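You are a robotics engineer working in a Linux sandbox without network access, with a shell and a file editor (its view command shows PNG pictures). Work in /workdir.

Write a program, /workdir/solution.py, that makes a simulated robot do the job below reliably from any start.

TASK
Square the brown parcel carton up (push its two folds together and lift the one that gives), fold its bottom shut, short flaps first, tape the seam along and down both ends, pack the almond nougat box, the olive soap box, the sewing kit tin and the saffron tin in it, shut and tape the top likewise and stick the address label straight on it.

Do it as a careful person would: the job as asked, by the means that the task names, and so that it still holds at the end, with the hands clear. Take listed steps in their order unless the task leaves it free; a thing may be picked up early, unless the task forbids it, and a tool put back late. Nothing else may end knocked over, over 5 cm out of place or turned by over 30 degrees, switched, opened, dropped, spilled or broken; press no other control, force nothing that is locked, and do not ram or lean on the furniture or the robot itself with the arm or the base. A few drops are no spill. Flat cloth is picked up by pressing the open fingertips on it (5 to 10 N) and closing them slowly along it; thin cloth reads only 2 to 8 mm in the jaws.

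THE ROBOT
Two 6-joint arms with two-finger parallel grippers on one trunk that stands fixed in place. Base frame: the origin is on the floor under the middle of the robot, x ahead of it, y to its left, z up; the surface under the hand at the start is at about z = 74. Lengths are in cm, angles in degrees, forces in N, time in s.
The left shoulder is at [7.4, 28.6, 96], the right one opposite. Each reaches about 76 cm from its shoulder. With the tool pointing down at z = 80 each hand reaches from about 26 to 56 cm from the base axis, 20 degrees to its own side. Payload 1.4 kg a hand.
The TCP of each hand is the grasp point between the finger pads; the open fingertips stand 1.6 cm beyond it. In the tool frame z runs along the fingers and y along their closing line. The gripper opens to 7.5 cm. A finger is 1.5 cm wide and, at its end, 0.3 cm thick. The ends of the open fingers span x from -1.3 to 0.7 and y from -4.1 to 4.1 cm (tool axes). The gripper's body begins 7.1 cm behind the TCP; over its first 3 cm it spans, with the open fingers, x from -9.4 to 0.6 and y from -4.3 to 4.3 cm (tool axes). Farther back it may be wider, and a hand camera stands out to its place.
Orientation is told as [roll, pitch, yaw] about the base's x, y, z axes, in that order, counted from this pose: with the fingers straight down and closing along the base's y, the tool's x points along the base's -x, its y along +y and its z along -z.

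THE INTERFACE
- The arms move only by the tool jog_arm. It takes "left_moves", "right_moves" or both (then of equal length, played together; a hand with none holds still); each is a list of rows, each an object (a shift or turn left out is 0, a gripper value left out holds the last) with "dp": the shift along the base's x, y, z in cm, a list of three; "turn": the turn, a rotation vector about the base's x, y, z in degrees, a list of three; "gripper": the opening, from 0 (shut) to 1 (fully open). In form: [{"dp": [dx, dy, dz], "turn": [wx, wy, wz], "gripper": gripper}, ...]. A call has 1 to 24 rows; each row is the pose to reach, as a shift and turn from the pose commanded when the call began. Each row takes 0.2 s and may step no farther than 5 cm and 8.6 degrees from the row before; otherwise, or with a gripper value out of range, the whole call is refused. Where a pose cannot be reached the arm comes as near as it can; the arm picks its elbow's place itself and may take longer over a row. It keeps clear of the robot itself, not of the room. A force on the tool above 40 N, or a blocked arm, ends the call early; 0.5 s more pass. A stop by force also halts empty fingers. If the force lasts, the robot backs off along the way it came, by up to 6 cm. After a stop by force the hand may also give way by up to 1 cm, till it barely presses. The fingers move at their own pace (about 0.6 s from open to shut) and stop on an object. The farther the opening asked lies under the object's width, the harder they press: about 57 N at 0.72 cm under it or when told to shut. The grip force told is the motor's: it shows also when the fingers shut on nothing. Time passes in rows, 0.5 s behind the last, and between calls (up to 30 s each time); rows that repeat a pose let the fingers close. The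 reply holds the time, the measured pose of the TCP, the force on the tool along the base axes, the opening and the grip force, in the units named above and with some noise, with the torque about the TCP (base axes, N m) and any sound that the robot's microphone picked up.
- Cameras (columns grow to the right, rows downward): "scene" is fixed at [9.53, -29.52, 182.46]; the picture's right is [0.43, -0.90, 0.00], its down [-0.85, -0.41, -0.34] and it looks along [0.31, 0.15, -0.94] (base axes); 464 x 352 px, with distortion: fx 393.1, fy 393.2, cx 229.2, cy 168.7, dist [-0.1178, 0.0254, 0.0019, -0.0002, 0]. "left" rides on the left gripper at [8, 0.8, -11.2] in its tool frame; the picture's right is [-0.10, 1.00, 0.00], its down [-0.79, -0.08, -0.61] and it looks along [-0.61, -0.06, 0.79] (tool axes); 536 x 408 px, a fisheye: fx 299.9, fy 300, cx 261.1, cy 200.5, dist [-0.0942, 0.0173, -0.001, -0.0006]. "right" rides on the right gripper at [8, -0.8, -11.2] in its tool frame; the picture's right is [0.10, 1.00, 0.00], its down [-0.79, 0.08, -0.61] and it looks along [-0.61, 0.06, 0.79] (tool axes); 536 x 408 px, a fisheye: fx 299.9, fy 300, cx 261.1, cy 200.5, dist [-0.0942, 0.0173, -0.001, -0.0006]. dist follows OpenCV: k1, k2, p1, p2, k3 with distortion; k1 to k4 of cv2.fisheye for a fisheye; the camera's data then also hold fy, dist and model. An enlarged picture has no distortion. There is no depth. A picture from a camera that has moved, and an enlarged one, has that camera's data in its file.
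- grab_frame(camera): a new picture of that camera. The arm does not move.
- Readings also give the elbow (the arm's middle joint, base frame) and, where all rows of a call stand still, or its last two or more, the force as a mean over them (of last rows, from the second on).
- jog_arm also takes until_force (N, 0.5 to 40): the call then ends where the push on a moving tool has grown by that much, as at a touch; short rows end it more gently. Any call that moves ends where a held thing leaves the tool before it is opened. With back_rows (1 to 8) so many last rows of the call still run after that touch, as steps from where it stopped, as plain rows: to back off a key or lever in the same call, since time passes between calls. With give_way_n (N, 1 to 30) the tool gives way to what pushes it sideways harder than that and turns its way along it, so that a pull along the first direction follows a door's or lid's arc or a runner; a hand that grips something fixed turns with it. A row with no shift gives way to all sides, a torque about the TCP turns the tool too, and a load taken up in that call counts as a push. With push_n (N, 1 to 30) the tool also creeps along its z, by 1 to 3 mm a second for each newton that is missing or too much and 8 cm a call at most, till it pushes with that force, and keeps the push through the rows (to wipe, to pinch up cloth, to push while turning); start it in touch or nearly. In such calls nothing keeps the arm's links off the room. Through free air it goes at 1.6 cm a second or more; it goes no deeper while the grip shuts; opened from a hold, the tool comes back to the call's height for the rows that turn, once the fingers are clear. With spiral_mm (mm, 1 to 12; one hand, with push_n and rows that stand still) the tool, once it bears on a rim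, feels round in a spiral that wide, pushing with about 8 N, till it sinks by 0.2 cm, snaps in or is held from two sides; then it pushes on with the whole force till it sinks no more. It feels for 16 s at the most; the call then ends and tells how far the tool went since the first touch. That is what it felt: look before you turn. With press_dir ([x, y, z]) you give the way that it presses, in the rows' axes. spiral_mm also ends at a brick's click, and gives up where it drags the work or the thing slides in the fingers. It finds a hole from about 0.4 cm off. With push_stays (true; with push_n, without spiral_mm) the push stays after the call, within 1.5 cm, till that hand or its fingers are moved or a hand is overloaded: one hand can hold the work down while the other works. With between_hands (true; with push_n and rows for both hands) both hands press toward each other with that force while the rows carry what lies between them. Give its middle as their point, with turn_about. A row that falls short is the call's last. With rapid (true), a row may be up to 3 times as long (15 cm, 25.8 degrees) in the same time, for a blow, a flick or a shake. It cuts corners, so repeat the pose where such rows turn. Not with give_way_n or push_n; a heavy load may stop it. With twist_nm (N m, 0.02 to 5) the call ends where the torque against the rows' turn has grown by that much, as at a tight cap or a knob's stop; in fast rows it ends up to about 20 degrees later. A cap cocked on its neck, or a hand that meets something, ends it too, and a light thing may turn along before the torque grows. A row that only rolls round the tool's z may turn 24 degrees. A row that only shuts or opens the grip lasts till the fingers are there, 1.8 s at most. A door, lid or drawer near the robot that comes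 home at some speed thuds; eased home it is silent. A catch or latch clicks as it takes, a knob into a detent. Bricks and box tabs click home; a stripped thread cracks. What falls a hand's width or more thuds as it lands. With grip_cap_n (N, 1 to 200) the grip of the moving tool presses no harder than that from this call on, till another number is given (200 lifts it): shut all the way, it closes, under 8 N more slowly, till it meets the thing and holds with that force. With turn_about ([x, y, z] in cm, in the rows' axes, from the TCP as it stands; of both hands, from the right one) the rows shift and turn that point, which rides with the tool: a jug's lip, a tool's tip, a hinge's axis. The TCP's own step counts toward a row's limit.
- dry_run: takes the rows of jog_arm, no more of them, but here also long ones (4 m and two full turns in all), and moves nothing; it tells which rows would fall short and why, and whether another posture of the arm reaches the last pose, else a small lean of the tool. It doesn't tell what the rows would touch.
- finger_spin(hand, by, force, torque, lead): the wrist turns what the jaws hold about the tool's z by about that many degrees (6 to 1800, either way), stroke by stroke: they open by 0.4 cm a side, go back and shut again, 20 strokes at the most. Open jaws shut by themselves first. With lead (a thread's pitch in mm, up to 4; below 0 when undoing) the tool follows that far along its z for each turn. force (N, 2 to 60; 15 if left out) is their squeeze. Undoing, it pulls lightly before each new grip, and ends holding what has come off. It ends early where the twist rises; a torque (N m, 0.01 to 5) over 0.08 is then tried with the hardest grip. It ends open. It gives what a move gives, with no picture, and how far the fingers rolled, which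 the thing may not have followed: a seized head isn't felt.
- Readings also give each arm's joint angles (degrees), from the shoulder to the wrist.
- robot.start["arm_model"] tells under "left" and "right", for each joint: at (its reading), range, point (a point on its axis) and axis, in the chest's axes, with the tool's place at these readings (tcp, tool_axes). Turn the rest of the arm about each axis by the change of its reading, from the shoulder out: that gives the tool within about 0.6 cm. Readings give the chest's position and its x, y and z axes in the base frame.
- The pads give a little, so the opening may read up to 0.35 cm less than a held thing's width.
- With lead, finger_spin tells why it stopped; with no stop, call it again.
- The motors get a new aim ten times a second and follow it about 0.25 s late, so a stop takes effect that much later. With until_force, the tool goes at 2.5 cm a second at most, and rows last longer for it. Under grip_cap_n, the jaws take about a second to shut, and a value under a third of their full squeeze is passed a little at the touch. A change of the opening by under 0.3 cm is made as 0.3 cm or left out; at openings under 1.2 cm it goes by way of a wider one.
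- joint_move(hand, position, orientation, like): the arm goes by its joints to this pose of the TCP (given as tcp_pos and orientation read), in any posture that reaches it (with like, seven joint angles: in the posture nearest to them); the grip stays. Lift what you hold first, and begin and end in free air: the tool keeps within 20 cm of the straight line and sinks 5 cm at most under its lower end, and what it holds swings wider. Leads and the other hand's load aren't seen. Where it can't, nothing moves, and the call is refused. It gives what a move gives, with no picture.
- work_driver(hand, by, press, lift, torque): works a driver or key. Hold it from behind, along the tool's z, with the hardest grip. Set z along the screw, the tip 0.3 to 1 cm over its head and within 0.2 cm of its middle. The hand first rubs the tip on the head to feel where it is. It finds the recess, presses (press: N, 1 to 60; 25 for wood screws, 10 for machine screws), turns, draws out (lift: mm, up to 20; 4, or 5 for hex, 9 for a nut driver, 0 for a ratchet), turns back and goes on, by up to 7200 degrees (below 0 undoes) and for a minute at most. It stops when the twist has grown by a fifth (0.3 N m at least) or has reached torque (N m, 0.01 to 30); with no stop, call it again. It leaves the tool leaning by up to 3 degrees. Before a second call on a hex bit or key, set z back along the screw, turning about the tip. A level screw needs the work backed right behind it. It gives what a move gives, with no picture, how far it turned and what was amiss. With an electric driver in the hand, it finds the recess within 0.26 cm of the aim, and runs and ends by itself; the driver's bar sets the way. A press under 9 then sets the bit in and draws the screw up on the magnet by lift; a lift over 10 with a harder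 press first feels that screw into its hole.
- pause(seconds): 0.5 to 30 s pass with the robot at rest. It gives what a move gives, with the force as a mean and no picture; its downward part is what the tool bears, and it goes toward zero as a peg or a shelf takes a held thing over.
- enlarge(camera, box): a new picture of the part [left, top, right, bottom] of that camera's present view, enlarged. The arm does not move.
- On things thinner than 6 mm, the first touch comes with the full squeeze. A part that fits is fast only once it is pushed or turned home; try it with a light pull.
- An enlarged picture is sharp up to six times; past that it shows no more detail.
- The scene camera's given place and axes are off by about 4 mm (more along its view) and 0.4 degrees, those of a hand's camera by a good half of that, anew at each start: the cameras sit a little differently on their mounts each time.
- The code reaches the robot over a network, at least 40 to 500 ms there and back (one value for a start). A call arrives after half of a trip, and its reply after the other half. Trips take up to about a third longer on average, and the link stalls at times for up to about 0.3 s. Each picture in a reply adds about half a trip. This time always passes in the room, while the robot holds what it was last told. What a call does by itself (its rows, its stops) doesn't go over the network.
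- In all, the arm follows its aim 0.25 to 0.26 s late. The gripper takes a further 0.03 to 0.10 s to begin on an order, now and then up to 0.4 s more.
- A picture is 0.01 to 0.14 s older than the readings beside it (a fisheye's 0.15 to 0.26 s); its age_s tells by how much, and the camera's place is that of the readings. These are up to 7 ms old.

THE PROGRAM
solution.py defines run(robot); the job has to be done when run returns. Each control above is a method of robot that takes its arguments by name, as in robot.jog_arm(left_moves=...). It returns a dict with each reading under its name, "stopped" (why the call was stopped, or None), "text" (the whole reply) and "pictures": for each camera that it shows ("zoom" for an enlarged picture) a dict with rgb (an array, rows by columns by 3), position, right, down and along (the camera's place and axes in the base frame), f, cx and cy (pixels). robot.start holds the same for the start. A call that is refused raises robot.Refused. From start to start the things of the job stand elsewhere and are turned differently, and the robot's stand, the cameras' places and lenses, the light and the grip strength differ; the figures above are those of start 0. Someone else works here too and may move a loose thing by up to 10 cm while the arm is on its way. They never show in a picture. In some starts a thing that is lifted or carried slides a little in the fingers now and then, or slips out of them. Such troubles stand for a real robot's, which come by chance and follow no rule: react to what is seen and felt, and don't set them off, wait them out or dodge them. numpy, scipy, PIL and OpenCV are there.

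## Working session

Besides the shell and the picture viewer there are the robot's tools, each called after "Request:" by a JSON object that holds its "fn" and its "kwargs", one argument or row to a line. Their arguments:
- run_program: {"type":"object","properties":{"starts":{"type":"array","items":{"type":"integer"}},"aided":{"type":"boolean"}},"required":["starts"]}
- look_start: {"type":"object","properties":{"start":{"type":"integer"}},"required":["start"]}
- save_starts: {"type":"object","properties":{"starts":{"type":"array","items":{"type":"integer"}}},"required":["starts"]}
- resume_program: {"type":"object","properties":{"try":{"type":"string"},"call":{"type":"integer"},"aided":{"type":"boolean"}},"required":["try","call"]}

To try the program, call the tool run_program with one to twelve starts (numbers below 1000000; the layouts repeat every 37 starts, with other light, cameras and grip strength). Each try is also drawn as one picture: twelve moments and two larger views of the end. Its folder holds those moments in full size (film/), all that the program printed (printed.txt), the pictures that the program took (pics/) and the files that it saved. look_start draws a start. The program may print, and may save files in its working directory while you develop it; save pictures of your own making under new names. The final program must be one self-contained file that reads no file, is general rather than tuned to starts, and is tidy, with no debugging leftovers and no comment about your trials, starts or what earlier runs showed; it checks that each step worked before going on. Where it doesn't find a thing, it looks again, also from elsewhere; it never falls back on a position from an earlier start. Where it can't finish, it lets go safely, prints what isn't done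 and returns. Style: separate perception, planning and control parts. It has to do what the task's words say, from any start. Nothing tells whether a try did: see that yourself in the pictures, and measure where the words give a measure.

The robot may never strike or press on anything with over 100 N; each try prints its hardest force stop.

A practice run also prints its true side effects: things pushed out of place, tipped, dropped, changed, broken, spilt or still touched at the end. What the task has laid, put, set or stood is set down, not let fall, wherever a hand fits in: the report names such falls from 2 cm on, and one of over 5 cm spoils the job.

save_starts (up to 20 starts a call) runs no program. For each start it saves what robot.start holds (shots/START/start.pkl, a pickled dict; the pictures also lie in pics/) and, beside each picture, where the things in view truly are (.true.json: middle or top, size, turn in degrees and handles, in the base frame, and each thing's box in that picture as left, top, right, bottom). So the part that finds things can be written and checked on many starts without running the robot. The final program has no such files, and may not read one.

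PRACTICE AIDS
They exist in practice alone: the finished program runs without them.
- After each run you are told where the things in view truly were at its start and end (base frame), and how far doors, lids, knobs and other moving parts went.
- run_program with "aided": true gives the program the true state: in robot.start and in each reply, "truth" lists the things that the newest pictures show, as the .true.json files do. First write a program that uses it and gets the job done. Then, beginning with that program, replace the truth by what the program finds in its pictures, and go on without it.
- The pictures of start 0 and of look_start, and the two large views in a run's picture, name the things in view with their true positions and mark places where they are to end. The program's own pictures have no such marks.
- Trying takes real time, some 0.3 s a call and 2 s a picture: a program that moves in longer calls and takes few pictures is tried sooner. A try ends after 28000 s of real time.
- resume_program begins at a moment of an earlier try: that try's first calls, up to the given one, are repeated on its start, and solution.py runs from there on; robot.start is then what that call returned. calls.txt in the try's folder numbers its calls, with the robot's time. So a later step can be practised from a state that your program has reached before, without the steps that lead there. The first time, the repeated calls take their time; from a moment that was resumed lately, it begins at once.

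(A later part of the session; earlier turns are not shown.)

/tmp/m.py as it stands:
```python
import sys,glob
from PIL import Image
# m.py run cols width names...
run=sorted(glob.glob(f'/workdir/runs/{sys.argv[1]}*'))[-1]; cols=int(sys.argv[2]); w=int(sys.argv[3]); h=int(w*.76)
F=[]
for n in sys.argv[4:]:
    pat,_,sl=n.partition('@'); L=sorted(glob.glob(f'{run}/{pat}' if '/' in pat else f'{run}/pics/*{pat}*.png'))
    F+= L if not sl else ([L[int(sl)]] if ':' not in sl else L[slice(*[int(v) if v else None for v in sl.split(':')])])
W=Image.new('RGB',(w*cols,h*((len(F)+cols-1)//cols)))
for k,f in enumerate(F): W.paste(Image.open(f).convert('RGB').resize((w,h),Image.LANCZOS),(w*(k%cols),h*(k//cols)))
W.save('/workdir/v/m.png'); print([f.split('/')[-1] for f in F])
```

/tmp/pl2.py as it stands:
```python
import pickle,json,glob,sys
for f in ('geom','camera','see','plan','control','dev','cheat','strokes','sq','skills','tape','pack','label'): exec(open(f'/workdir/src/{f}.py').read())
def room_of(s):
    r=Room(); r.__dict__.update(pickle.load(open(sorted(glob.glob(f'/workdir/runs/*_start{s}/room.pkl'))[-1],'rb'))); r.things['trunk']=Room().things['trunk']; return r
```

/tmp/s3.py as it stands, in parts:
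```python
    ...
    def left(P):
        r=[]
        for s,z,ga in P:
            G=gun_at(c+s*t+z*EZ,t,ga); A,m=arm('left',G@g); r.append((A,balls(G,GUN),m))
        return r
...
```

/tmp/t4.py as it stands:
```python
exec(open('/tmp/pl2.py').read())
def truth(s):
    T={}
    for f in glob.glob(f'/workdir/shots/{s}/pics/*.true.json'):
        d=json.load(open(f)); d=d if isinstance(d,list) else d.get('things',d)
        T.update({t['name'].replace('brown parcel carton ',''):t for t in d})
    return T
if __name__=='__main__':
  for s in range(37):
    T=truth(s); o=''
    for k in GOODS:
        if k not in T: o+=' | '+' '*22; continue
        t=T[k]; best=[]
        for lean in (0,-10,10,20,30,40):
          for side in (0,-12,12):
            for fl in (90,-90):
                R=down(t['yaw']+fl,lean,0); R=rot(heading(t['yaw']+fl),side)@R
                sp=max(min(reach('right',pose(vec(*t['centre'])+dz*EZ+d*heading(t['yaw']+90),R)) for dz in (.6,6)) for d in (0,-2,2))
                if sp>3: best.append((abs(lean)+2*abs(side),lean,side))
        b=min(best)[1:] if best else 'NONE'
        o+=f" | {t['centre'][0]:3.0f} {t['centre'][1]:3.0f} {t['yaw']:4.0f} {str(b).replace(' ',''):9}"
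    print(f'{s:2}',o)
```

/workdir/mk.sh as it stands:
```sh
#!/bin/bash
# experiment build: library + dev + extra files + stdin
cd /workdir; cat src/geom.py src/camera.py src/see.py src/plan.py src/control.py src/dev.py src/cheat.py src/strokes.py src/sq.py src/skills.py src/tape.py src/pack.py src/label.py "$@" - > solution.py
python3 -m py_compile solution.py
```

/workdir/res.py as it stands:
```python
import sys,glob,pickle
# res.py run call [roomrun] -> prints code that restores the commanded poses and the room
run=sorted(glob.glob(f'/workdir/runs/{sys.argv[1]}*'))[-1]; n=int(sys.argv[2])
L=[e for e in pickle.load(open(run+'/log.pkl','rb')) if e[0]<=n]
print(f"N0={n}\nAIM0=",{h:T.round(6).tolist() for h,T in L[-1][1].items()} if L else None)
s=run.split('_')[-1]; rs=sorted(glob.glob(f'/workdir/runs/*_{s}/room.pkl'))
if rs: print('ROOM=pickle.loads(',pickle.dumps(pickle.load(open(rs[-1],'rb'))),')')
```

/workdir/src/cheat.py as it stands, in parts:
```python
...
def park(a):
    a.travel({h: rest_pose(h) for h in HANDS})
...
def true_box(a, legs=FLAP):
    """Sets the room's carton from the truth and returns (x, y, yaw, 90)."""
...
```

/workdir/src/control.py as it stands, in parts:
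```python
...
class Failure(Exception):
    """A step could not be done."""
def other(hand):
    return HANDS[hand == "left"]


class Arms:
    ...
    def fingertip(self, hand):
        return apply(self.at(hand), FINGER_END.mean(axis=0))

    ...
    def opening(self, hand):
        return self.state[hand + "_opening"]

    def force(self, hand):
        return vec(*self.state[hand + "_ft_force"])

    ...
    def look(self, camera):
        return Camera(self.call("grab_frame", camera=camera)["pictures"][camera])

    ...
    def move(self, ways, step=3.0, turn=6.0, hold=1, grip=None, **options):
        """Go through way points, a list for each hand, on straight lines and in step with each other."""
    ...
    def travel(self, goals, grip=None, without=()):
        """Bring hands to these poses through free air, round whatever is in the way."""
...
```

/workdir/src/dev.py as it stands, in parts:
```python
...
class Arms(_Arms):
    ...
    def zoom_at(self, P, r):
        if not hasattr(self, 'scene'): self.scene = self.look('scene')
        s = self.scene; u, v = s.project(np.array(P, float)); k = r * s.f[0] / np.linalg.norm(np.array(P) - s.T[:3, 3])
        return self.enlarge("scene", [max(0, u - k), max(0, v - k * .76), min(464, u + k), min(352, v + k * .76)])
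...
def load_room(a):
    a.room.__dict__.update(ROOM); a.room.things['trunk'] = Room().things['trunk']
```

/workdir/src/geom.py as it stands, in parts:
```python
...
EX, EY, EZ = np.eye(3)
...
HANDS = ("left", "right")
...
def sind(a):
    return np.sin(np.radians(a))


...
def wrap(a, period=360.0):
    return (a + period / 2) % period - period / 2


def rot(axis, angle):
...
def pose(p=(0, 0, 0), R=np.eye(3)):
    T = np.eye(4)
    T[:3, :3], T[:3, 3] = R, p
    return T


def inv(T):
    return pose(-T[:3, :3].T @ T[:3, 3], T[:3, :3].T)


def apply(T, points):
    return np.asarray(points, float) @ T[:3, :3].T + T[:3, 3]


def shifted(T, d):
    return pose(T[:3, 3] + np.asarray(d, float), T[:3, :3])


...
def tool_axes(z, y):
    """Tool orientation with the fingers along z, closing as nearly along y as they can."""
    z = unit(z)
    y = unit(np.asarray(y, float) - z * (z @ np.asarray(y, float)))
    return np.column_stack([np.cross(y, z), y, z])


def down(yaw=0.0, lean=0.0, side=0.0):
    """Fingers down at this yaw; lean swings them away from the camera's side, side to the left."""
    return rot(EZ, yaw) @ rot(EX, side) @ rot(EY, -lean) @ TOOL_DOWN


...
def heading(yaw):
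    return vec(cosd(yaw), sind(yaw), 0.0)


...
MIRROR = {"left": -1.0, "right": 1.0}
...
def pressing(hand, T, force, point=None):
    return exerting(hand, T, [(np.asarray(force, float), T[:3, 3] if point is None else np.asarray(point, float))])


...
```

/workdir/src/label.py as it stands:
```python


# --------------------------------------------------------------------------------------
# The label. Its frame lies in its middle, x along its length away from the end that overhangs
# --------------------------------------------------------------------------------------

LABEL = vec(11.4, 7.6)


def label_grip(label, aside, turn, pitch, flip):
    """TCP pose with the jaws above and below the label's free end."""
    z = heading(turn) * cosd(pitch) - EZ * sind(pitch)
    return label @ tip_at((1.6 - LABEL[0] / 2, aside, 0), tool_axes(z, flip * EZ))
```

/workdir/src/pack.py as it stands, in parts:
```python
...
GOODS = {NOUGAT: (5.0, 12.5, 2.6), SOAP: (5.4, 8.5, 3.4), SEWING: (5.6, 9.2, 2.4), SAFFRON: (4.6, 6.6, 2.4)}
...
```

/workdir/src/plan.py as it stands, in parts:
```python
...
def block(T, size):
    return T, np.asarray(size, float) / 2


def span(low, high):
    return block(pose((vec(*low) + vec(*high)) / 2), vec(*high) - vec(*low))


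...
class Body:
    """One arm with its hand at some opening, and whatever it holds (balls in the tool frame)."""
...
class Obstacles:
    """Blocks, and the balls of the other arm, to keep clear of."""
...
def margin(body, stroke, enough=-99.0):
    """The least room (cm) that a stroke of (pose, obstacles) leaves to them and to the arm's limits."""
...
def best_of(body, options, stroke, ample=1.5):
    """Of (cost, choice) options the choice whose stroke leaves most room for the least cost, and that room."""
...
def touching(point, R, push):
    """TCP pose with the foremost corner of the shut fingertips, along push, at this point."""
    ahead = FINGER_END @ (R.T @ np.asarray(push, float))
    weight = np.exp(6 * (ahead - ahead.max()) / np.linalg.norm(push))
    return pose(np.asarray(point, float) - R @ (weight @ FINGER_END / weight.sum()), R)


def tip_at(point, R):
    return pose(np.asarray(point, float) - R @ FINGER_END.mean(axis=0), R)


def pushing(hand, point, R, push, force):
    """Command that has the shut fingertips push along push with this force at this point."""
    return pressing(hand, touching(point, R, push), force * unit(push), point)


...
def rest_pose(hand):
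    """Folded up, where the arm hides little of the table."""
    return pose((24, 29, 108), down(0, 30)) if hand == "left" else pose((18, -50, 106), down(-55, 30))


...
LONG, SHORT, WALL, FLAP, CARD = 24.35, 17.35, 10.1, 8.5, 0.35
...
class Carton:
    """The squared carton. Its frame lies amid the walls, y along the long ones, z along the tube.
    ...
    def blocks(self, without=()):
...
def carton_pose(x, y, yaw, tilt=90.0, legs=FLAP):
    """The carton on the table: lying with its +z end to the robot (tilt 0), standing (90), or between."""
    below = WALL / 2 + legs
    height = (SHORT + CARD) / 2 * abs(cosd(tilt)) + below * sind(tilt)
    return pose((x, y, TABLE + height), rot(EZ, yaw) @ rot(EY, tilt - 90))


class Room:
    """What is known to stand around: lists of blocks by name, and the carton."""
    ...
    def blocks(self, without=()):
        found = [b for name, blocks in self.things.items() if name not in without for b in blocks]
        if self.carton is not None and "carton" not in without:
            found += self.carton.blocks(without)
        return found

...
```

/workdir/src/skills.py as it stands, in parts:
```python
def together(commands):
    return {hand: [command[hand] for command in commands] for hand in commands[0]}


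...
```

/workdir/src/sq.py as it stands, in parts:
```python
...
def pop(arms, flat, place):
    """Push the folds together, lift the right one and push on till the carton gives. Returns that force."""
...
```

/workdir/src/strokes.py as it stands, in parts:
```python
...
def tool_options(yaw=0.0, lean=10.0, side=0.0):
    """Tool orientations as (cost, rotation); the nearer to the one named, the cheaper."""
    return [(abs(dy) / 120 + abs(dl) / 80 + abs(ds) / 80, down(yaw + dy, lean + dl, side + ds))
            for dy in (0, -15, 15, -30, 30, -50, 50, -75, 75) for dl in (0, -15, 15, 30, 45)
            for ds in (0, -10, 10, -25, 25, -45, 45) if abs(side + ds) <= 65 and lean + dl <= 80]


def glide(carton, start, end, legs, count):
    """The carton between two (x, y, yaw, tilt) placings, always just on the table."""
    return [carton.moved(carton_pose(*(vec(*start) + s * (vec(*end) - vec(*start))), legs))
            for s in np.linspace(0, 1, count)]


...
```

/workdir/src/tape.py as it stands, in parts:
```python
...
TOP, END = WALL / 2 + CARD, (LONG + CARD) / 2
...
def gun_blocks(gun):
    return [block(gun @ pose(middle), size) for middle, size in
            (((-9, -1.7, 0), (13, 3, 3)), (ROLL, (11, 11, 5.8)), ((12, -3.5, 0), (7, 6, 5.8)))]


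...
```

Request:
{"fn": "resume_program", "kwargs": {
  "try": "121_start7",
  "call": 342,
  "aided": true
}}

```text
start 7: the program ran to its end; ended at 789 s after 21 calls; force stops 0; side effects: parcel label is still touched; picture: runs/123_start7/film.png
truly, at the start (base frame, cm): brown parcel carton middle [46.0, 4.5, 74.2], turned -90.0 degrees; almond nougat box middle [60.4, -43.7, 75.3], turned -1.0 degrees; brown parcel carton inside top [41.5, 4.5, 82.8], turned -90.0 degrees; olive soap box middle [39.0, -31.2, 75.7], turned -88.0 degrees; sewing kit tin middle [51.2, -30.5, 75.2], turned -71.0 degrees; saffron tin middle [36.4, -46.7, 75.2], turned -98.0 degrees; address label middle [50.5, 42.5, 81.5], turned -90.0 degrees; drawer front panel middle [38.3, -70.0, 77.6], turned -90.0 degrees; softener insert middle [42.5, -53.6, 75.9], turned -87.0 degrees; label feeder middle [53.1, 42.5, 77.7], turned -90.0 degrees; liquid detergent gate middle [55.0, -54.0, 76.8], turned -85.0 degrees; red tape gun middle [49.4, 26.5, 76.9], turned 0.0 degrees; soap drawer body middle [54.6, -70.0, 76.4], turned -90.0 degrees; bleach insert middle [41.5, -85.9, 75.9], turned -94.0 degrees; brown parcel carton left bottom flap middle [37.0, 8.0, 74.9], turned to 0.0 degrees (shut 90.0, open 0.0); brown parcel carton left wall middle [46.0, 8.0, 74.9], turned to 2.0 degrees (shut 90.0, open 0.0)
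truly, at the end (base frame, cm): address label middle [49.0, 42.6, 90.4], turned -91.0 degrees; label feeder middle [53.1, 42.5, 77.7], turned -90.0 degrees; red tape gun middle [48.4, 26.1, 76.9], turned -4.0 degrees; brown parcel carton left top flap middle [49.5, 6.1, 83.9], turned to 90.0 degrees (shut 90.0, open 0.0); brown parcel carton back top flap middle [41.1, 4.1, 84.3], turned to 90.2 degrees (shut 90.0, open 0.0); softener insert middle [42.5, -53.6, 75.9], turned -87.0 degrees; drawer front panel middle [38.3, -70.0, 77.6], turned -90.0 degrees
truly, parts that move: brown parcel carton left bottom flap turns from 90 (shut) to 0 (open) degrees: 0 at the start, 0 to 0 on the way, 0 at the end; brown parcel carton left wall turns from 90 (shut) to 0 (open) degrees: 2 at the start, 2 to 92.1 on the way, 92.1 at the end; brown parcel carton back top flap turns from 90 (shut) to 0 (open) degrees: 90.2 at the start, 90.2 to 90.2 on the way, 90.2 at the end; brown parcel carton back wall turns from 90 (shut) to 0 (open) degrees: 87.9 at the start, 87.9 to 87.9 on the way, 87.9 at the end; brown parcel carton left top flap turns from 90 (shut) to 0 (open) degrees: 90 at the start, 90 to 90 on the way, 90 at the end; brown parcel carton right top flap turns from 90 (shut) to 0 (open) degrees: 104 at the start, 104 to 104 on the way, 104 at the end; brown parcel carton front top flap turns from 90 (shut) to 0 (open) degrees: 90.3 at the start, 90.3 to 90.3 on the way, 90.3 at the end
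(0, 0, 20, -1) 1.2541903157766399
[347] at {'centre': [50.5, 42.5, 81.5], 'size': [7.6, 11.4, 0.0], 'yaw': -90.0, 'tilt': 0, 'foot_top_z': [81.4, 81.6]} tip [46.2 42.6 81.4] 2.98 [-0.  0.  1.]
[350] shut {'centre': [50.6, 42.5, 82.2], 'size': [7.6, 11.4, 0.0], 'yaw': -91.0, 'tilt': 2, 'foot_top_z': [81.5, 82.9]} tip [46.7 42.6 83.1] 0.04 [-2.  0.  3.]
[353] 1 {'centre': [49.7, 42.2, 82.3], 'size': [7.6, 11.4, 0.0], 'yaw': -91.0, 'tilt': 3, 'foot_top_z': [81.5, 83.1]} tip [45.7 42.6 83.2] 0.04 [1. 0. 0.]
[356] 2 {'centre': [49.1, 42.3, 83.6], 'size': [7.6, 11.4, 0.0], 'yaw': -91.0, 'tilt': 22, 'foot_top_z': [81.5, 85.7]} tip [45.5 42.5 85.9] 0.04 [ 1.  0. -2.]
[359] 3 {'centre': [49.0, 42.6, 90.4], 'size': [7.6, 11.4, 0.0], 'yaw': -91.0, 'tilt': 36, 'foot_top_z': [87.1, 93.6]} tip [46.1 42.6 93.8] 0.04 [-0.  1. -2.]
```

```bash
cd /workdir && python3 /tmp/m.py 123 3 536 'pics/*left.png' 'pics/*zoom.png@1:3'
```

```text
['403_left.png', '406_left.png', '409_left.png', '412_left.png', '415_left.png', '418_left.png', '420_zoom.png', '421_zoom.png']
```

View /workdir/v/m.png

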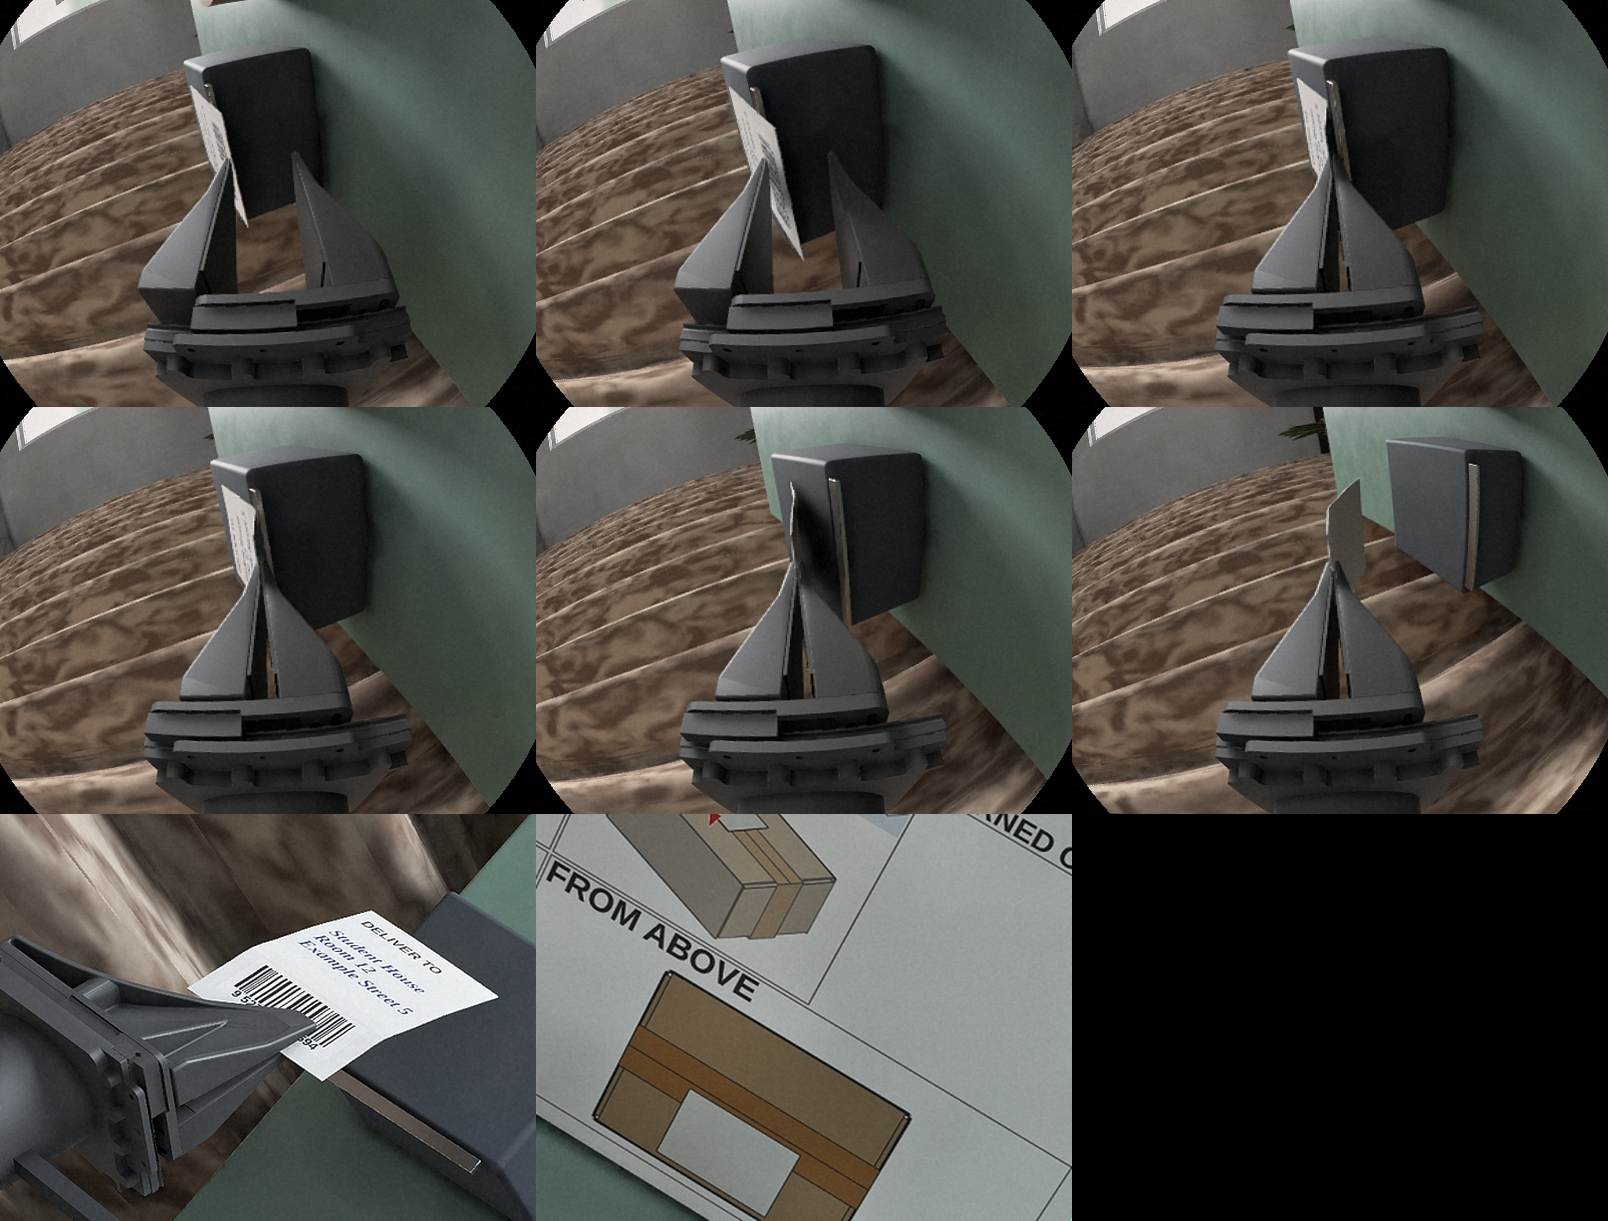

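```bash
cd /workdir
cat >> src/label.py <<'EOF'


def label_place(carton, side, way):
    """Where the label is to lie: on a long flap, along the seam one way or the other."""
    return carton.T @ pose((side * (SHORT - LABEL[1] - 1.6) / 2, 0, TOP + CARD), rot(EZ, 90 * way))


def laying(place, turn, flip, pitch, height):
    """TCP pose with the label's far end at its place and the pinched end this high."""
    length = LABEL[0] - 1.6
    ahead = length - math.sqrt(length ** 2 - min(height, 7) ** 2)
    return label_grip(place @ pose((ahead, 0, height)), 0, turn, pitch, flip)


def smoothing(hand, place, x, y, R, force=0.0, off=0.0):
    return pushing(hand, apply(place, (x, y, off)), R, -EZ, force)
EOF
cat > /tmp/t8.py <<'EOF'
exec(open('/tmp/pl2.py').read())
r=room_of(7)
for k in GOODS: r.things.pop(k,None)
for P in ((44,.8,-48),(40,4,-48)):
  r.carton=c=Carton(carton_pose(*P,90,CARD),90,90); ob=Obstacles(r.blocks())
  for side in (-1,1):
    for way in (-1,1):
        place=label_place(c,side,way); out=[]
        for turn in (0,20,40,60):
            for flip in (1,-1):
                res=[(round(margin(Body('left',1,tips=False),[(laying(place,turn,flip,p,h),ob) for h in (9,.8)]),1),p) for p in (20,30,40,50)]
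                ok=[p for m,p in res if m>.3]
                out.append(f'{turn}/{flip}:{ok[0] if ok else "-"}')
        print(P,side,way,*out)
EOF
python3 /tmp/t8.py
```

```text
(44, 0.8, -48) -1 -1 0/1:- 0/-1:- 20/1:- 20/-1:- 40/1:- 40/-1:30 60/1:- 60/-1:30
(44, 0.8, -48) -1 1 0/1:- 0/-1:- 20/1:- 20/-1:- 40/1:- 40/-1:- 60/1:- 60/-1:-
(44, 0.8, -48) 1 -1 0/1:- 0/-1:- 20/1:- 20/-1:- 40/1:- 40/-1:30 60/1:- 60/-1:30
(44, 0.8, -48) 1 1 0/1:- 0/-1:- 20/1:- 20/-1:- 40/1:- 40/-1:- 60/1:- 60/-1:-
(40, 4, -48) -1 -1 0/1:- 0/-1:- 20/1:- 20/-1:50 40/1:- 40/-1:30 60/1:- 60/-1:30
(40, 4, -48) -1 1 0/1:30 0/-1:- 20/1:- 20/-1:- 40/1:- 40/-1:- 60/1:- 60/-1:-
(40, 4, -48) 1 -1 0/1:- 0/-1:- 20/1:- 20/-1:- 40/1:- 40/-1:30 60/1:- 60/-1:30
(40, 4, -48) 1 1 0/1:- 0/-1:- 20/1:- 20/-1:- 40/1:- 40/-1:- 60/1:- 60/-1:-
```

```bash
cd /workdir && python3 - <<'EOF'
p='/workdir/src/label.py'; s=open(p).read()
i=s.index('def label_grip('); j=s.index('def label_place(')
s=s[:i]+'''def label_grip(label, aside, turn, pitch, twist=0.0):
    """TCP pose with the jaws above and below the label's free end, from its right side by turn."""
    R = rot(EY, pitch) @ rot(EX, -twist) @ tool_axes(heading(turn), -EZ)
    return label @ tip_at((1.2 - LABEL[0] / 2, aside, 0), R)


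'''+s[j:]
s=s.replace('def laying(place, turn, flip, pitch, height):','def laying(place, aside, turn, pitch, twist, height):').replace('height)), 0, turn, pitch, flip)','height)), aside, turn, pitch, twist)').replace('LABEL[0] - 1.6','LABEL[0] - 1.2')
open(p,'w').write(s)
EOF
cat > /tmp/t8.py <<'EOF'
exec(open('/tmp/t4.py').read().split("if __name__")[0])
r=room_of(7)
for k in GOODS: r.things.pop(k,None)
TU=(30,45,60,75,90)
for P in ((44,.8,-48),(40,4,-48),(42,-4,-45)):
  r.carton=c=Carton(carton_pose(*P,90,CARD),90,90); ob=Obstacles(r.blocks())
  for side in (-1,1):
        place=label_place(c,side,-1); out=[]
        for turn in TU:
                res=[(round(margin(Body('left',1,tips=False),[(laying(place,-1.5,turn,p,tw,h),ob) for h in (7,1)]),1),(p,tw)) for tw in (0,10) for p in (10,20,30,40,50,60)]
                ok=[p for m,p in res if m>.2]
                out.append(f'{turn}:{ok[0] if ok else "-"}')
        print(P,side,*out)
for s in range(37):
    T=truth(s); l=T.get('address label'); g=T.get('red tape gun')
    L=pose(l['centre'],rot(EZ,l['yaw']+90)); out=[]
    ob=Obstacles([span((17,-120,60),(120,80,74)),span((-20,-52,60),(15.5,52,85))]+(gun_blocks(pose(g['centre'],rot(EZ,g['yaw']))) if g else []))
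    for turn in TU:
        res=[(margin(Body('left',2.5),[(shifted(label_grip(L,-1.5,turn,p,tw),-d*L[:3,0]),ob) for d in (0,3)]),(p,tw)) for p,tw in sorted(itertools.product((0,10,20,30,40),(0,10,20)),key=lambda o:o[0]+1.5*o[1])]
        ok=[p for m,p in res if m>.6]; out.append(f'{turn}:{ok[0] if ok else "-"}')
    print(s,l['centre'][:2],l['yaw']+90,*out)
EOF
python3 /tmp/t8.py | tr -d ' ' | sed 's/\([0-9]*\):/ \1:/g' | cut -c1-110
```

```text
(44,0.8,-48)- 130:(30,0) 45:(30,0) 60:(40,0) 75:(20,10) 90:-
(44,0.8,-48) 130:(30,0) 45:(30,0) 60:(50,0) 75:(50,10) 90:-
(40,4,-48)- 130:(30,0) 45:(30,0) 60:(40,0) 75:(20,10) 90:-
(40,4,-48) 130:(30,0) 45:(30,0) 60:(50,0) 75:(50,10) 90:-
(42,-4,-45)- 130:(30,0) 45:(30,0) 60:(40,0) 75:(20,10) 90:-
(42,-4,-45) 130:(30,0) 45:(30,0) 60:(50,0) 75:(50,10) 90:-
0[46.9,41.8]7. 030:(30,0) 45:(30,0) 60:- 75:- 90:-
1[58.0,37.4]-3. 030:(20,0) 45:(30,0) 60:- 75:- 90:-
2[45.5,52.5]0. 030:(30,0) 45:(40,0) 60:(10,20) 75:(10,10) 90:-
3[57.9,49.3]-22. 030:(20,0) 45:(20,0) 60:(0,20) 75:(10,10) 90:(0,10)
4[50.4,31.7]20. 030:- 45:- 60:- 75:- 90:-
5[51.4,46.4]21. 030:(20,0) 45:(20,0) 60:- 75:- 90:-
6[36.8,36.8]-1. 030:- 45:- 60:- 75:- 90:(0,10)
7[50.5,42.5]0. 030:(30,0) 45:(30,0) 60:(10,10) 75:- 90:-
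8[55.6,33.1]0. 030:(20,0) 45:(20,0) 60:- 75:- 90:-
9[46.7,39.0]-8. 030:(40,0) 45:(40,0) 60:(30,0) 75:- 90:-
10[42.2,49.2]-5. 030:(30,0) 45:(40,0) 60:(30,10) 75:- 90:-
11[47.3,32.0]-2. 030:(30,0) 45:(20,0) 60:- 75:- 90:-
12[39.0,35.5]4. 030:- 45:- 60:- 75:- 90:-
13[41.8,48.1]1. 030:(40,0) 45:(40,10) 60:(30,10) 75:- 90:-
14[44.2,52.5]14. 030:(30,0) 45:(30,0) 60:(30,0) 75:- 90:-
15[55.8,36.7]14. 030:(30,0) 45:- 60:- 75:- 90:-
16[46.3,48.6]-25. 030:(20,0) 45:(30,0) 60:(30,10) 75:(20,20) 90:(0,20)
17[61.8,37.8]-17. 030:(20,0) 45:(20,0) 60:(20,0) 75:(0,10) 90:-
18[40.5,47.5]0. 030:(40,10) 45:(40,20) 60:(30,10) 75:- 90:-
19[50.7,47.4]9. 030:(30,0) 45:(30,0) 60:- 75:- 90:-
20[53.7,47.0]16. 030:(20,0) 45:(20,0) 60:(10,0) 75:- 90:-
21[41.9,43.1]-5. 030:(40,20) 45:(40,20) 60:(40,0) 75:- 90:-
22[32.8,36.0]1. 030:- 45:- 60:- 75:- 90:-
23[39.9,42.9]8. 030:- 45:- 60:- 75:- 90:-
24[50.1,46.4]8. 030:(30,0) 45:(30,0) 60:- 75:- 90:-
25[39.7,41.5]21. 030:- 45:- 60:- 75:- 90:-
26[39.3,38.4]9. 030:- 45:- 60:- 75:- 90:-
27[45.5,37.5]0. 030:(40,0) 45:(30,0) 60:- 75:- 90:-
28[56.8,42.1]20. 030:(20,0) 45:(10,0) 60:- 75:- 90:-
29[37.3,31.7]-2. 030:- 45:- 60:- 75:- 90:-
30[55.5,42.5]0. 030:(30,0) 45:(30,0) 60:(10,10) 75:- 90:-
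31[41.2,34.2]-22. 030:- 45:- 60:(40,20) 75:(40,0) 90:-
32[48.5,41.2]1. 030:(30,0) 45:(30,0) 60:- 75:- 90:-
33[40.5,47.5]0. 030:(40,10) 45:(40,20) 60:(30,10) 75:- 90:-
34[34.6,41.6]17. 030:- 45:- 60:- 75:- 90:-
35[52.8,54.4]5. 030:(20,0) 45:(30,0) 60:(10,10) 75:(20,0) 90:-
36[36.7,33.4]-6. 030:- 45:- 60:- 75:- 90:-
```

```bash
cd /workdir && python3 - <<'EOF'
p='/workdir/src/label.py'; s=open(p).read()
i=s.index('def label_grip('); j=s.index('def label_place(')
s=s[:i]+'''def label_grip(label, turn, flip, pitch, twist=0.0):
    """TCP pose with the jaws above and below the label's free end, from its right side by turn."""
    R = rot(EY, pitch) @ rot(EX, -twist) @ tool_axes(heading(turn), flip * EZ)
    return label @ tip_at((1.2 - LABEL[0] / 2, -1.5 * sind(turn), 0), R)


'''+s[j:]
s=s.replace('def laying(place, aside, turn, pitch, twist, height):','def laying(place, turn, flip, pitch, twist, height):').replace('height)), aside, turn, pitch, twist)','height)), turn, flip, pitch, twist)')
open(p,'w').write(s)
EOF
cat > /tmp/t8.py <<'EOF'
exec(open('/tmp/t4.py').read().split("if __name__")[0])
r=room_of(7)
for k in GOODS: r.things.pop(k,None)
TU=(-45,-20,0,20,35,50,65,80)
def show(ok): return f'{ok[0][0]:2d}/{ok[0][1]:<3d}' if ok else '  -   '
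print(TU)
for P in ((44,.8,-48),(40,4,-48)):
  r.carton=c=Carton(carton_pose(*P,90,CARD),90,90); ob=Obstacles(r.blocks())
  for flip in (-1,1):
    for way in (-1,1):
        out=[]
        for turn in TU:
                res=[(max(margin(Body('left',1,tips=False),[(laying(label_place(c,side,way),turn,flip,p,tw,h),ob) for h in (7,1+p/25)]) for side in (-1,1)),(p,tw)) for p in (20,30,40,50,60,70,80,90) for tw in (0,10,-10)]
                out.append(show([p for m,p in res if m>.2]))
        print(P,f'flip {flip:2d} way {way:2d}',*out)
for s in (0,4,6,12,15,18,21,22,23,25,26,29,31,34,36):
    T=truth(s); l=T.get('address label'); g=T.get('red tape gun')
    L=pose(l['centre'],rot(EZ,l['yaw']+90)); out=[]
    ob=Obstacles([span((17,-120,60),(120,80,74)),span((-20,-52,60),(15.5,52,85))]+(gun_blocks(pose(g['centre'],rot(EZ,g['yaw']))) if g else []))
    for flip in (-1,1):
      for turn in TU:
        res=[(margin(Body('left',2.5),[(shifted(label_grip(L,turn,flip,p,tw),-d*L[:3,0]),ob) for d in (0,3)]),(p,tw)) for p,tw in sorted(itertools.product((0,10,20,30,40,50),(0,10,20,-10,-20)),key=lambda o:o[0]+1.5*abs(o[1]))]
        out.append(show([p for m,p in res if m>.6]))
      out.append('|')
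    print(f'{s:2d}',*out)
EOF
python3 /tmp/t8.py
```

```text
(-45, -20, 0, 20, 35, 50, 65, 80)
(44, 0.8, -48) flip -1 way -1   -      -      -    40/0   20/0   20/0   20/0   20/10 
(44, 0.8, -48) flip -1 way  1   -      -      -      -      -      -      -      -   
(44, 0.8, -48) flip  1 way -1   -      -      -      -      -      -      -      -   
(44, 0.8, -48) flip  1 way  1 20/0   20/0   40/0     -      -      -      -      -   
(40, 4, -48) flip -1 way -1   -      -    80/0   30/10  20/0   20/0   20/0   20/10 
(40, 4, -48) flip -1 way  1   -      -      -      -      -      -      -      -   
(40, 4, -48) flip  1 way -1   -      -      -      -      -      -      -      -   
(40, 4, -48) flip  1 way  1 20/0   20/0   30/0     -      -      -      -      -   
 0 10/0   20/0   30/0   30/0   30/0   30/0   30/-10   -    | 30/20  30/0   30/0   30/0   20/0    0/10  10/0    0/10  |
 4 30/0   30/0   30/0   20/-10   -      -      -      -    | 30/0   30/0   30/0   20/10  30/10  10/20    -      -    |
 6 30/0   30/0   50/0     -    50/20    -      -     0/10  |   -    50/20    -    50/10  40/0   30/0   20/20   0/20  |
12 30/0   30/0   50/0   50/10  50/0     -      -      -    |   -    50/0   50/10  50/0   40/0   20/10   0/10    -    |
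15 10/0   20/0   30/0   20/0   30/0     -      -      -    | 20/0   30/0   30/0   20/10  30/10  10/20  10/20    -    |
18 30/0   20/0   30/0   30/0   50/0   50/0   30/10    -    |  0/-20   -    30/10  50/0   40/0   10/20   0/20   0/20  |
21 20/0   10/0   30/0   40/0   50/0   50/0   20/10    -    |   -      -    40/10  50/0   40/0   20/10  10/10   0/10  |
22 30/-10 50/0   50/-20   -      -      -      -      -    |   -      -      -    50/20  50/0   30/10  20/20    -    |
23 20/0   30/0   40/0   50/0   50/0   40/0     -      -    |   -    40/10  50/0   50/0   30/0   10/10   0/10   0/20  |
25 40/0   30/0   50/0   50/0   40/-10   -      -      -    | 50/20  50/0   50/0   30/0   10/10   0/20   0/20    -    |
26 30/0   30/0   50/0   50/0   50/0     -      -      -    |   -    50/0   50/0   40/0   20/0   10/10   0/20    -    |
29 30/0   30/0   50/-10   -    50/0     -      -      -    |   -    50/0     -    50/0   40/0   30/0   20/10   0/20  |
31  0/-20 10/0   20/0   40/0   50/10  50/10  40/10    -    |  0/-20   -    40/20  50/10  50/10  40/0   10/10   0/10  |
34 20/-20 50/0   50/-20   -      -      -      -      -    |   -      -      -    50/0   40/0   30/10  10/20    -    |
36 30/0   30/0   50/0     -      -      -      -     0/10  |   -    50/20    -    50/10  40/0   30/0   20/20  10/20  |
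```

```bash
cd /workdir && cat > /tmp/t8.py <<'EOF'
exec(open('/tmp/t4.py').read().split("if __name__")[0])
r=room_of(7)
for k in GOODS: r.things.pop(k,None)
TU=(-45,-20,0,20,35,50,65,80)
def show(ok): return f'{ok[0][0]:2d}/{ok[0][1]:<3d}' if ok else '  -   '
print(' '*26,*[f'{t:6d}' for t in TU])
for P in ((43,0,-25),(43,0,-10),(43,0,5),(43,0,-70),(43,0,-90),(48,-4,-10)):
  r.carton=c=Carton(carton_pose(*P,90,CARD),90,90); ob=Obstacles(r.blocks())
  for flip in (-1,1):
    for way in (-1,1):
        out=[]
        for turn in TU:
                res=[(max(margin(Body('left',1,tips=False),[(laying(label_place(c,side,way),turn,flip,p,tw,h),ob) for h in (7,1+p/25)]) for side in (-1,1)),(p,tw)) for p in (20,30,40,50,60) for tw in (0,10,-10)]
                out.append(show([p for m,p in res if m>.2]))
        if '/' in ''.join(out): print(f'{str(P):14s} flip {flip:2d} way {way:2d}',*out)
EOF
python3 /tmp/t8.py
```

```text
                              -45    -20      0     20     35     50     65     80
(43, 0, -25)   flip -1 way -1   -      -    30/0   20/0   20/0   20/0   20/10  30/10 
(43, 0, -25)   flip  1 way -1   -      -      -      -      -    20/10  20/10    -   
(43, 0, -25)   flip  1 way  1 20/0   50/0     -      -      -      -      -      -   
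(43, 0, -10)   flip -1 way -1   -      -    20/0   20/0   20/0   20/0   20/10  20/10 
(43, 0, -10)   flip  1 way -1   -      -      -      -    20/0   20/10  20/10  20/10 
(43, 0, -10)   flip  1 way  1 30/-10   -      -      -      -      -      -      -   
(43, 0, 5)     flip -1 way -1   -    20/10  20/0   20/0   20/0   20/10  20/10  20/10 
(43, 0, 5)     flip -1 way  1 50/0     -      -      -      -      -      -      -   
(43, 0, 5)     flip  1 way -1   -      -    20/10  20/0   20/0   20/10  20/10  20/10 
(43, 0, 5)     flip  1 way  1 50/-10   -      -      -      -      -      -      -   
(43, 0, -70)   flip -1 way -1   -      -      -      -    50/0   20/10  20/0   20/10 
(43, 0, -70)   flip -1 way  1 20/-10 20/-10   -      -      -      -      -      -   
(43, 0, -70)   flip  1 way -1   -      -      -    60/-10 50/-10   -      -      -   
(43, 0, -70)   flip  1 way  1 20/0   20/0   20/0     -      -      -      -      -   
(43, 0, -90)   flip -1 way -1   -      -      -      -      -    60/10  30/10  20/10 
(43, 0, -90)   flip -1 way  1 20/0   20/0   20/0     -      -      -      -      -   
(43, 0, -90)   flip  1 way -1   -      -      -      -      -    60/0   40/0     -   
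(43, 0, -90)   flip  1 way  1 20/0   20/0   20/0   20/0   20/10    -      -      -   
(48, -4, -10)  flip -1 way -1   -      -    20/0   20/0   20/0   20/0   20/0   20/10 
(48, -4, -10)  flip  1 way -1   -      -      -    20/10  20/0   20/0   20/10  20/10 
(48, -4, -10)  flip  1 way  1 40/-10   -      -      -      -      -      -      -   
```

```bash
cd /workdir && cat >> src/label.py <<'EOF'


def plan_labelling(room, label):
    """A grip that takes the label off the feeder and a way to lay it with that grip, and the room that is left."""
    body, around = Body("left", 2.5), Obstacles(room.blocks(("feeder",)) + feeder_blocks(label))
    plans = []
    for turn, flip in itertools.product((0, 20, 35, 50, 65), (1, -1)):
        tilts = [(pitch / 45 + abs(twist) / 30, (pitch, twist)) for pitch in (0, 10, 20, 30, 40) for twist in (0, 10, 20)]
        tilt, first = best_of(body, tilts, lambda tilt: [
            (shifted(label_grip(label, turn, flip, *tilt), -back * label[:3, 0]), around) for back in (1.5, 4)], 1.0)
        if tilt is not None:
            plans.append((min(first, 1.0) - tilt[0] / 45 - tilt[1] / 30 - turn / 200, (turn, flip), tilt))
    for _, grip, tilt in sorted(plans, reverse=True):
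        options = [(abs(pitch - 30) / 60 + abs(twist) / 20 + side / 10, (side, pitch, twist))
                   for side in (-1, 1) for pitch in (20, 30, 40, 50) for twist in (0, 10)]
        lay, last = best_of(Body("left", 1.0, tips=False), options, lambda lay: [
            (laying(label_place(room.carton, lay[0]), *grip, *lay[1:], height), around) for height in (9, 1.2)], 0.8)
        if last > 0.2:
            return grip, tilt, lay
    raise Failure("no way to lay the label")


def feeder_blocks(label):
    return [block(label @ pose((2.7, 0, -3.85)), (11.8, 12, 7.5))]


def end_hold(hand, R, middle, yaw, force, out=0.0):
    """Command that sets the shut fingertips on an end wall. The hand turns half as far as the carton."""
    inward = MIRROR[hand] * heading(yaw + 90)
    point = middle - inward * (LONG / 2 + 0.1 + out)
    return pressing(hand, touching(point, rot(EZ, yaw / 2) @ R, inward), force * inward + 0.04 * force * EZ, point)


def plan_end_holds(room, stations):
    """Hand orientations for holding the carton by its end walls at these (middle, yaw, carton) stations."""
    around = [room.around(carton) for _, _, carton in stations]
    axes = {}
    for hand in HANDS:
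        axes[hand], spare = best_of(Body(hand, tips=False), tool_options(0, 10, MIRROR[hand] * 55), lambda R: [
            (end_hold(hand, R, middle, yaw, 0, out), each) for (middle, yaw, _), each in zip(stations, around) for out in (0, 3)], 1.2)
        print(hand, spare, axes[hand][:, 2])
    return lambda *station: {hand: end_hold(hand, axes[hand], *station) for hand in HANDS}


def turn_parcel(arms, start, end):
    cartons = glide(arms.room.carton, start, end, CARD, 5)
    stations = [(apply(carton.T, (0, 0, 1.5)), carton.yaw, carton) for carton in cartons]
    holding, way = plan_end_holds(arms.room, stations[::2]), [station[:2] for station in stations]
    arms.travel(holding(*way[0], 0, 3), grip=dict.fromkeys(HANDS, 0))
    arms.move(together([holding(*way[0], 0)] + [holding(*station, 9) for station in way]), step=1.2, turn=3, grip_cap_n=200)
    arms.move(together([holding(*way[-1], 0), holding(*way[-1], 0, 3)]), step=1.2, turn=3)
    arms.room.carton = cartons[-1]


def lrep(a, tag):
    a.look('scene'); t = a.truth().get('address label'); C = inv(a.room.carton.T)
    print(f'[{a.n}]', tag, t and (np.round(apply(C, t['centre']) - TOP * EZ, 1), round(wrap(t['yaw'] - a.room.carton.yaw, 180), 1), t['tilt'], t['foot_top_z']),
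          'tips', *[np.round(apply(C, a.fingertip(h)) - TOP * EZ, 1) for h in HANDS], a.opening('left'), *[np.round(a.force(h)) for h in HANDS], *a.heard); a.heard = []


def stick_label(arms, label):
    room = arms.room
    grip, tilt, (side, *lay) = plan_labelling(room, label); print(grip, tilt, side, lay)
    room.things["feeder"] = feeder_blocks(label)
    pinch = label_grip(label, *grip, *tilt)
    arms.travel({"left": shifted(pinch, -4 * label[:3, 0]), "right": rest_pose("right")}, grip={"left": 2.5})
    arms.move({"left": [shifted(pinch, 0.4 * EZ)]}, step=1, hold=2); arms.look('left')
    arms.grip("left", 0, 200, hold=4); lrep(arms, 'shut'); arms.look('left')
    arms.move({"left": [shifted(pinch, up * EZ - back * label[:3, 0]) for up, back in ((1.5, 1), (5, 1), (11, 0))]}, step=0.8); lrep(arms, 'off')
    place = label_place(room.carton, side, -1)
    R = down(20, 15, 25)
    arms.travel({"left": laying(place, *grip, *lay, 10), "right": smoothing("right", place, 9, 0, R, 0, 6)}, grip={"right": 0}); lrep(arms, 'hover'); arms.zoom_at(place[:3, 3], 16)
    for h in (7, 5.5, 4, 2.5, 1.2):
        arms.move({"left": [laying(place, *grip, *lay, h)]}, step=0.7); lrep(arms, h)
    arms.zoom_at(place[:3, 3], 16)
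    arms.move({"right": [smoothing("right", place, 3.5, 0, R, *press) for press in ((0, 3), (0, 0), (6, 0))]}, step=1.5); lrep(arms, 'held')
    arms.grip("left", 0.9); lrep(arms, 'open')
    T = arms.aim["left"]
    arms.move({"left": [shifted(T, -4 * place[:3, 0]), shifted(T, -7 * place[:3, 0] + 5 * EZ)]}, step=0.7); lrep(arms, 'out'); arms.zoom_at(place[:3, 3], 16)
    arms.travel({"left": rest_pose("left")})
    way = [smoothing("right", place, 3.5, 0, R, 0, 2)]
    for x, y in ((0, 0), (-4, 0)):
        way += [smoothing("right", place, x, y, R, *press) for press in ((0, 2), (0, 0), (6, 0), (6, 0), (0, 2))]
    arms.move({"right": way}, step=1.5); lrep(arms, 'done')
EOF
sed -i 's/label_place(room.carton, lay\[0\])/label_place(room.carton, lay[0], -1)/' src/label.py
python3 res.py 121_start7 342 > /tmp/r.py; ./mk.sh /tmp/r.py <<'EOF'
def run(robot):
    a=Arms(robot,Room()); load_room(a)
    for k in GOODS: a.room.things.pop(k)
    a.room.carton=c=Carton(carton_pose(44,.8,-48.2,90,CARD),90,90)
    turn_parcel(a,(44,.8,-48.2,90),(43,0,3,90)); park(a); true_box(a,CARD)
    stick_label(a,pose((50.5,42.5,81.5))); park(a); a.zoom_at(a.room.carton.T[:3,3],20)
EOF
cat > /tmp/t9.py <<'EOF'
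exec(open('/tmp/t4.py').read().split("if __name__")[0])
import time
for s in range(37):
    T=truth(s); l=T.get('address label'); g=T.get('red tape gun')
    L=pose(l['centre'],rot(EZ,l['yaw']+90)); r=Room(); r.things['wall']=[span((-40,l['centre'][1]+11,60),(120,90,170))]
    if g: r.things['gun']=gun_blocks(pose(g['centre'],rot(EZ,g['yaw'])))
    r.carton=Carton(carton_pose(43,-3,3,90,CARD),90,90); t=time.time()
    try: print(s,*plan_labelling(r,L),round(time.time()-t,1),end=' | ')
    except Failure as e: print(s,e)
EOF
python3 /tmp/t9.py
```

```text
0 (50, 1) (0, 10) (-1, 30, 10) 0.0 | 1 (20, -1) (30, 0) (-1, 30, 0) 0.0 | 2 (0, 1) (20, 0) (-1, 20, 10) 0.0 | 3 (35, -1) (20, 0) (-1, 30, 0) 0.0 | 4 (0, 1) (30, 0) (-1, 20, 10) 0.0 | 5 (35, -1) (20, 0) (-1, 30, 0) 0.0 | 6 (50, 1) (30, 0) (-1, 30, 10) 0.0 | 7 (50, 1) (20, 0) (-1, 30, 10) 0.0 | 8 (20, 1) (20, 0) (-1, 30, 0) 0.0 | 9 (65, 1) (0, 10) (-1, 40, 0) 0.0 | 10 (20, -1) (30, 0) (-1, 30, 0) 0.0 | 11 (50, 1) (10, 0) (-1, 30, 10) 0.0 | 12 (35, 1) (40, 0) (-1, 40, 0) 0.0 | 13 (20, -1) (30, 0) (-1, 30, 0) 0.0 | 14 (65, 1) (0, 10) (-1, 40, 0) 0.0 | 15 (20, -1) (20, 0) (-1, 30, 0) 0.0 | 16 (50, -1) (40, 0) (-1, 40, 0) 0.1 | 17 (65, 1) (10, 0) (-1, 40, 0) 0.0 | 18 (20, -1) (40, 0) (-1, 30, 0) 0.0 | 19 (0, -1) (20, 0) (-1, 30, 0) 0.0 | 20 (50, 1) (10, 0) (-1, 30, 10) 0.0 | 21 (65, 1) (10, 10) (-1, 40, 0) 0.1 | 22 (50, 1) (20, 20) (-1, 30, 10) 0.1 | 23 (65, 1) (0, 10) (-1, 40, 0) 0.0 | 24 (0, -1) (20, 0) (-1, 30, 0) 0.0 | 25 (20, 1) (30, 0) (-1, 30, 0) 0.0 | 26 (35, 1) (30, 0) (-1, 40, 0) 0.0 | 27 (50, 1) (20, 0) (-1, 30, 10) 0.0 | 28 (35, 1) (10, 0) (-1, 40, 0) 0.0 | 29 (50, 1) (30, 0) (-1, 30, 10) 0.1 | 30 (0, -1) (20, 0) (-1, 30, 0) 0.0 | 31 (65, 1) (20, 10) (-1, 40, 0) 0.1 | 32 (0, 1) (30, 0) (-1, 20, 10) 0.0 | 33 (20, -1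) (40, 0) (-1, 30, 0) 0.1 | 34 (35, 1) (40, 0) (-1, 40, 0) 0.0 | 35 (0, -1) (10, 0) (-1, 30, 0) 0.0 | 36 (50, 1) (40, 0) (-1, 30, 10) 0.1 | 
```

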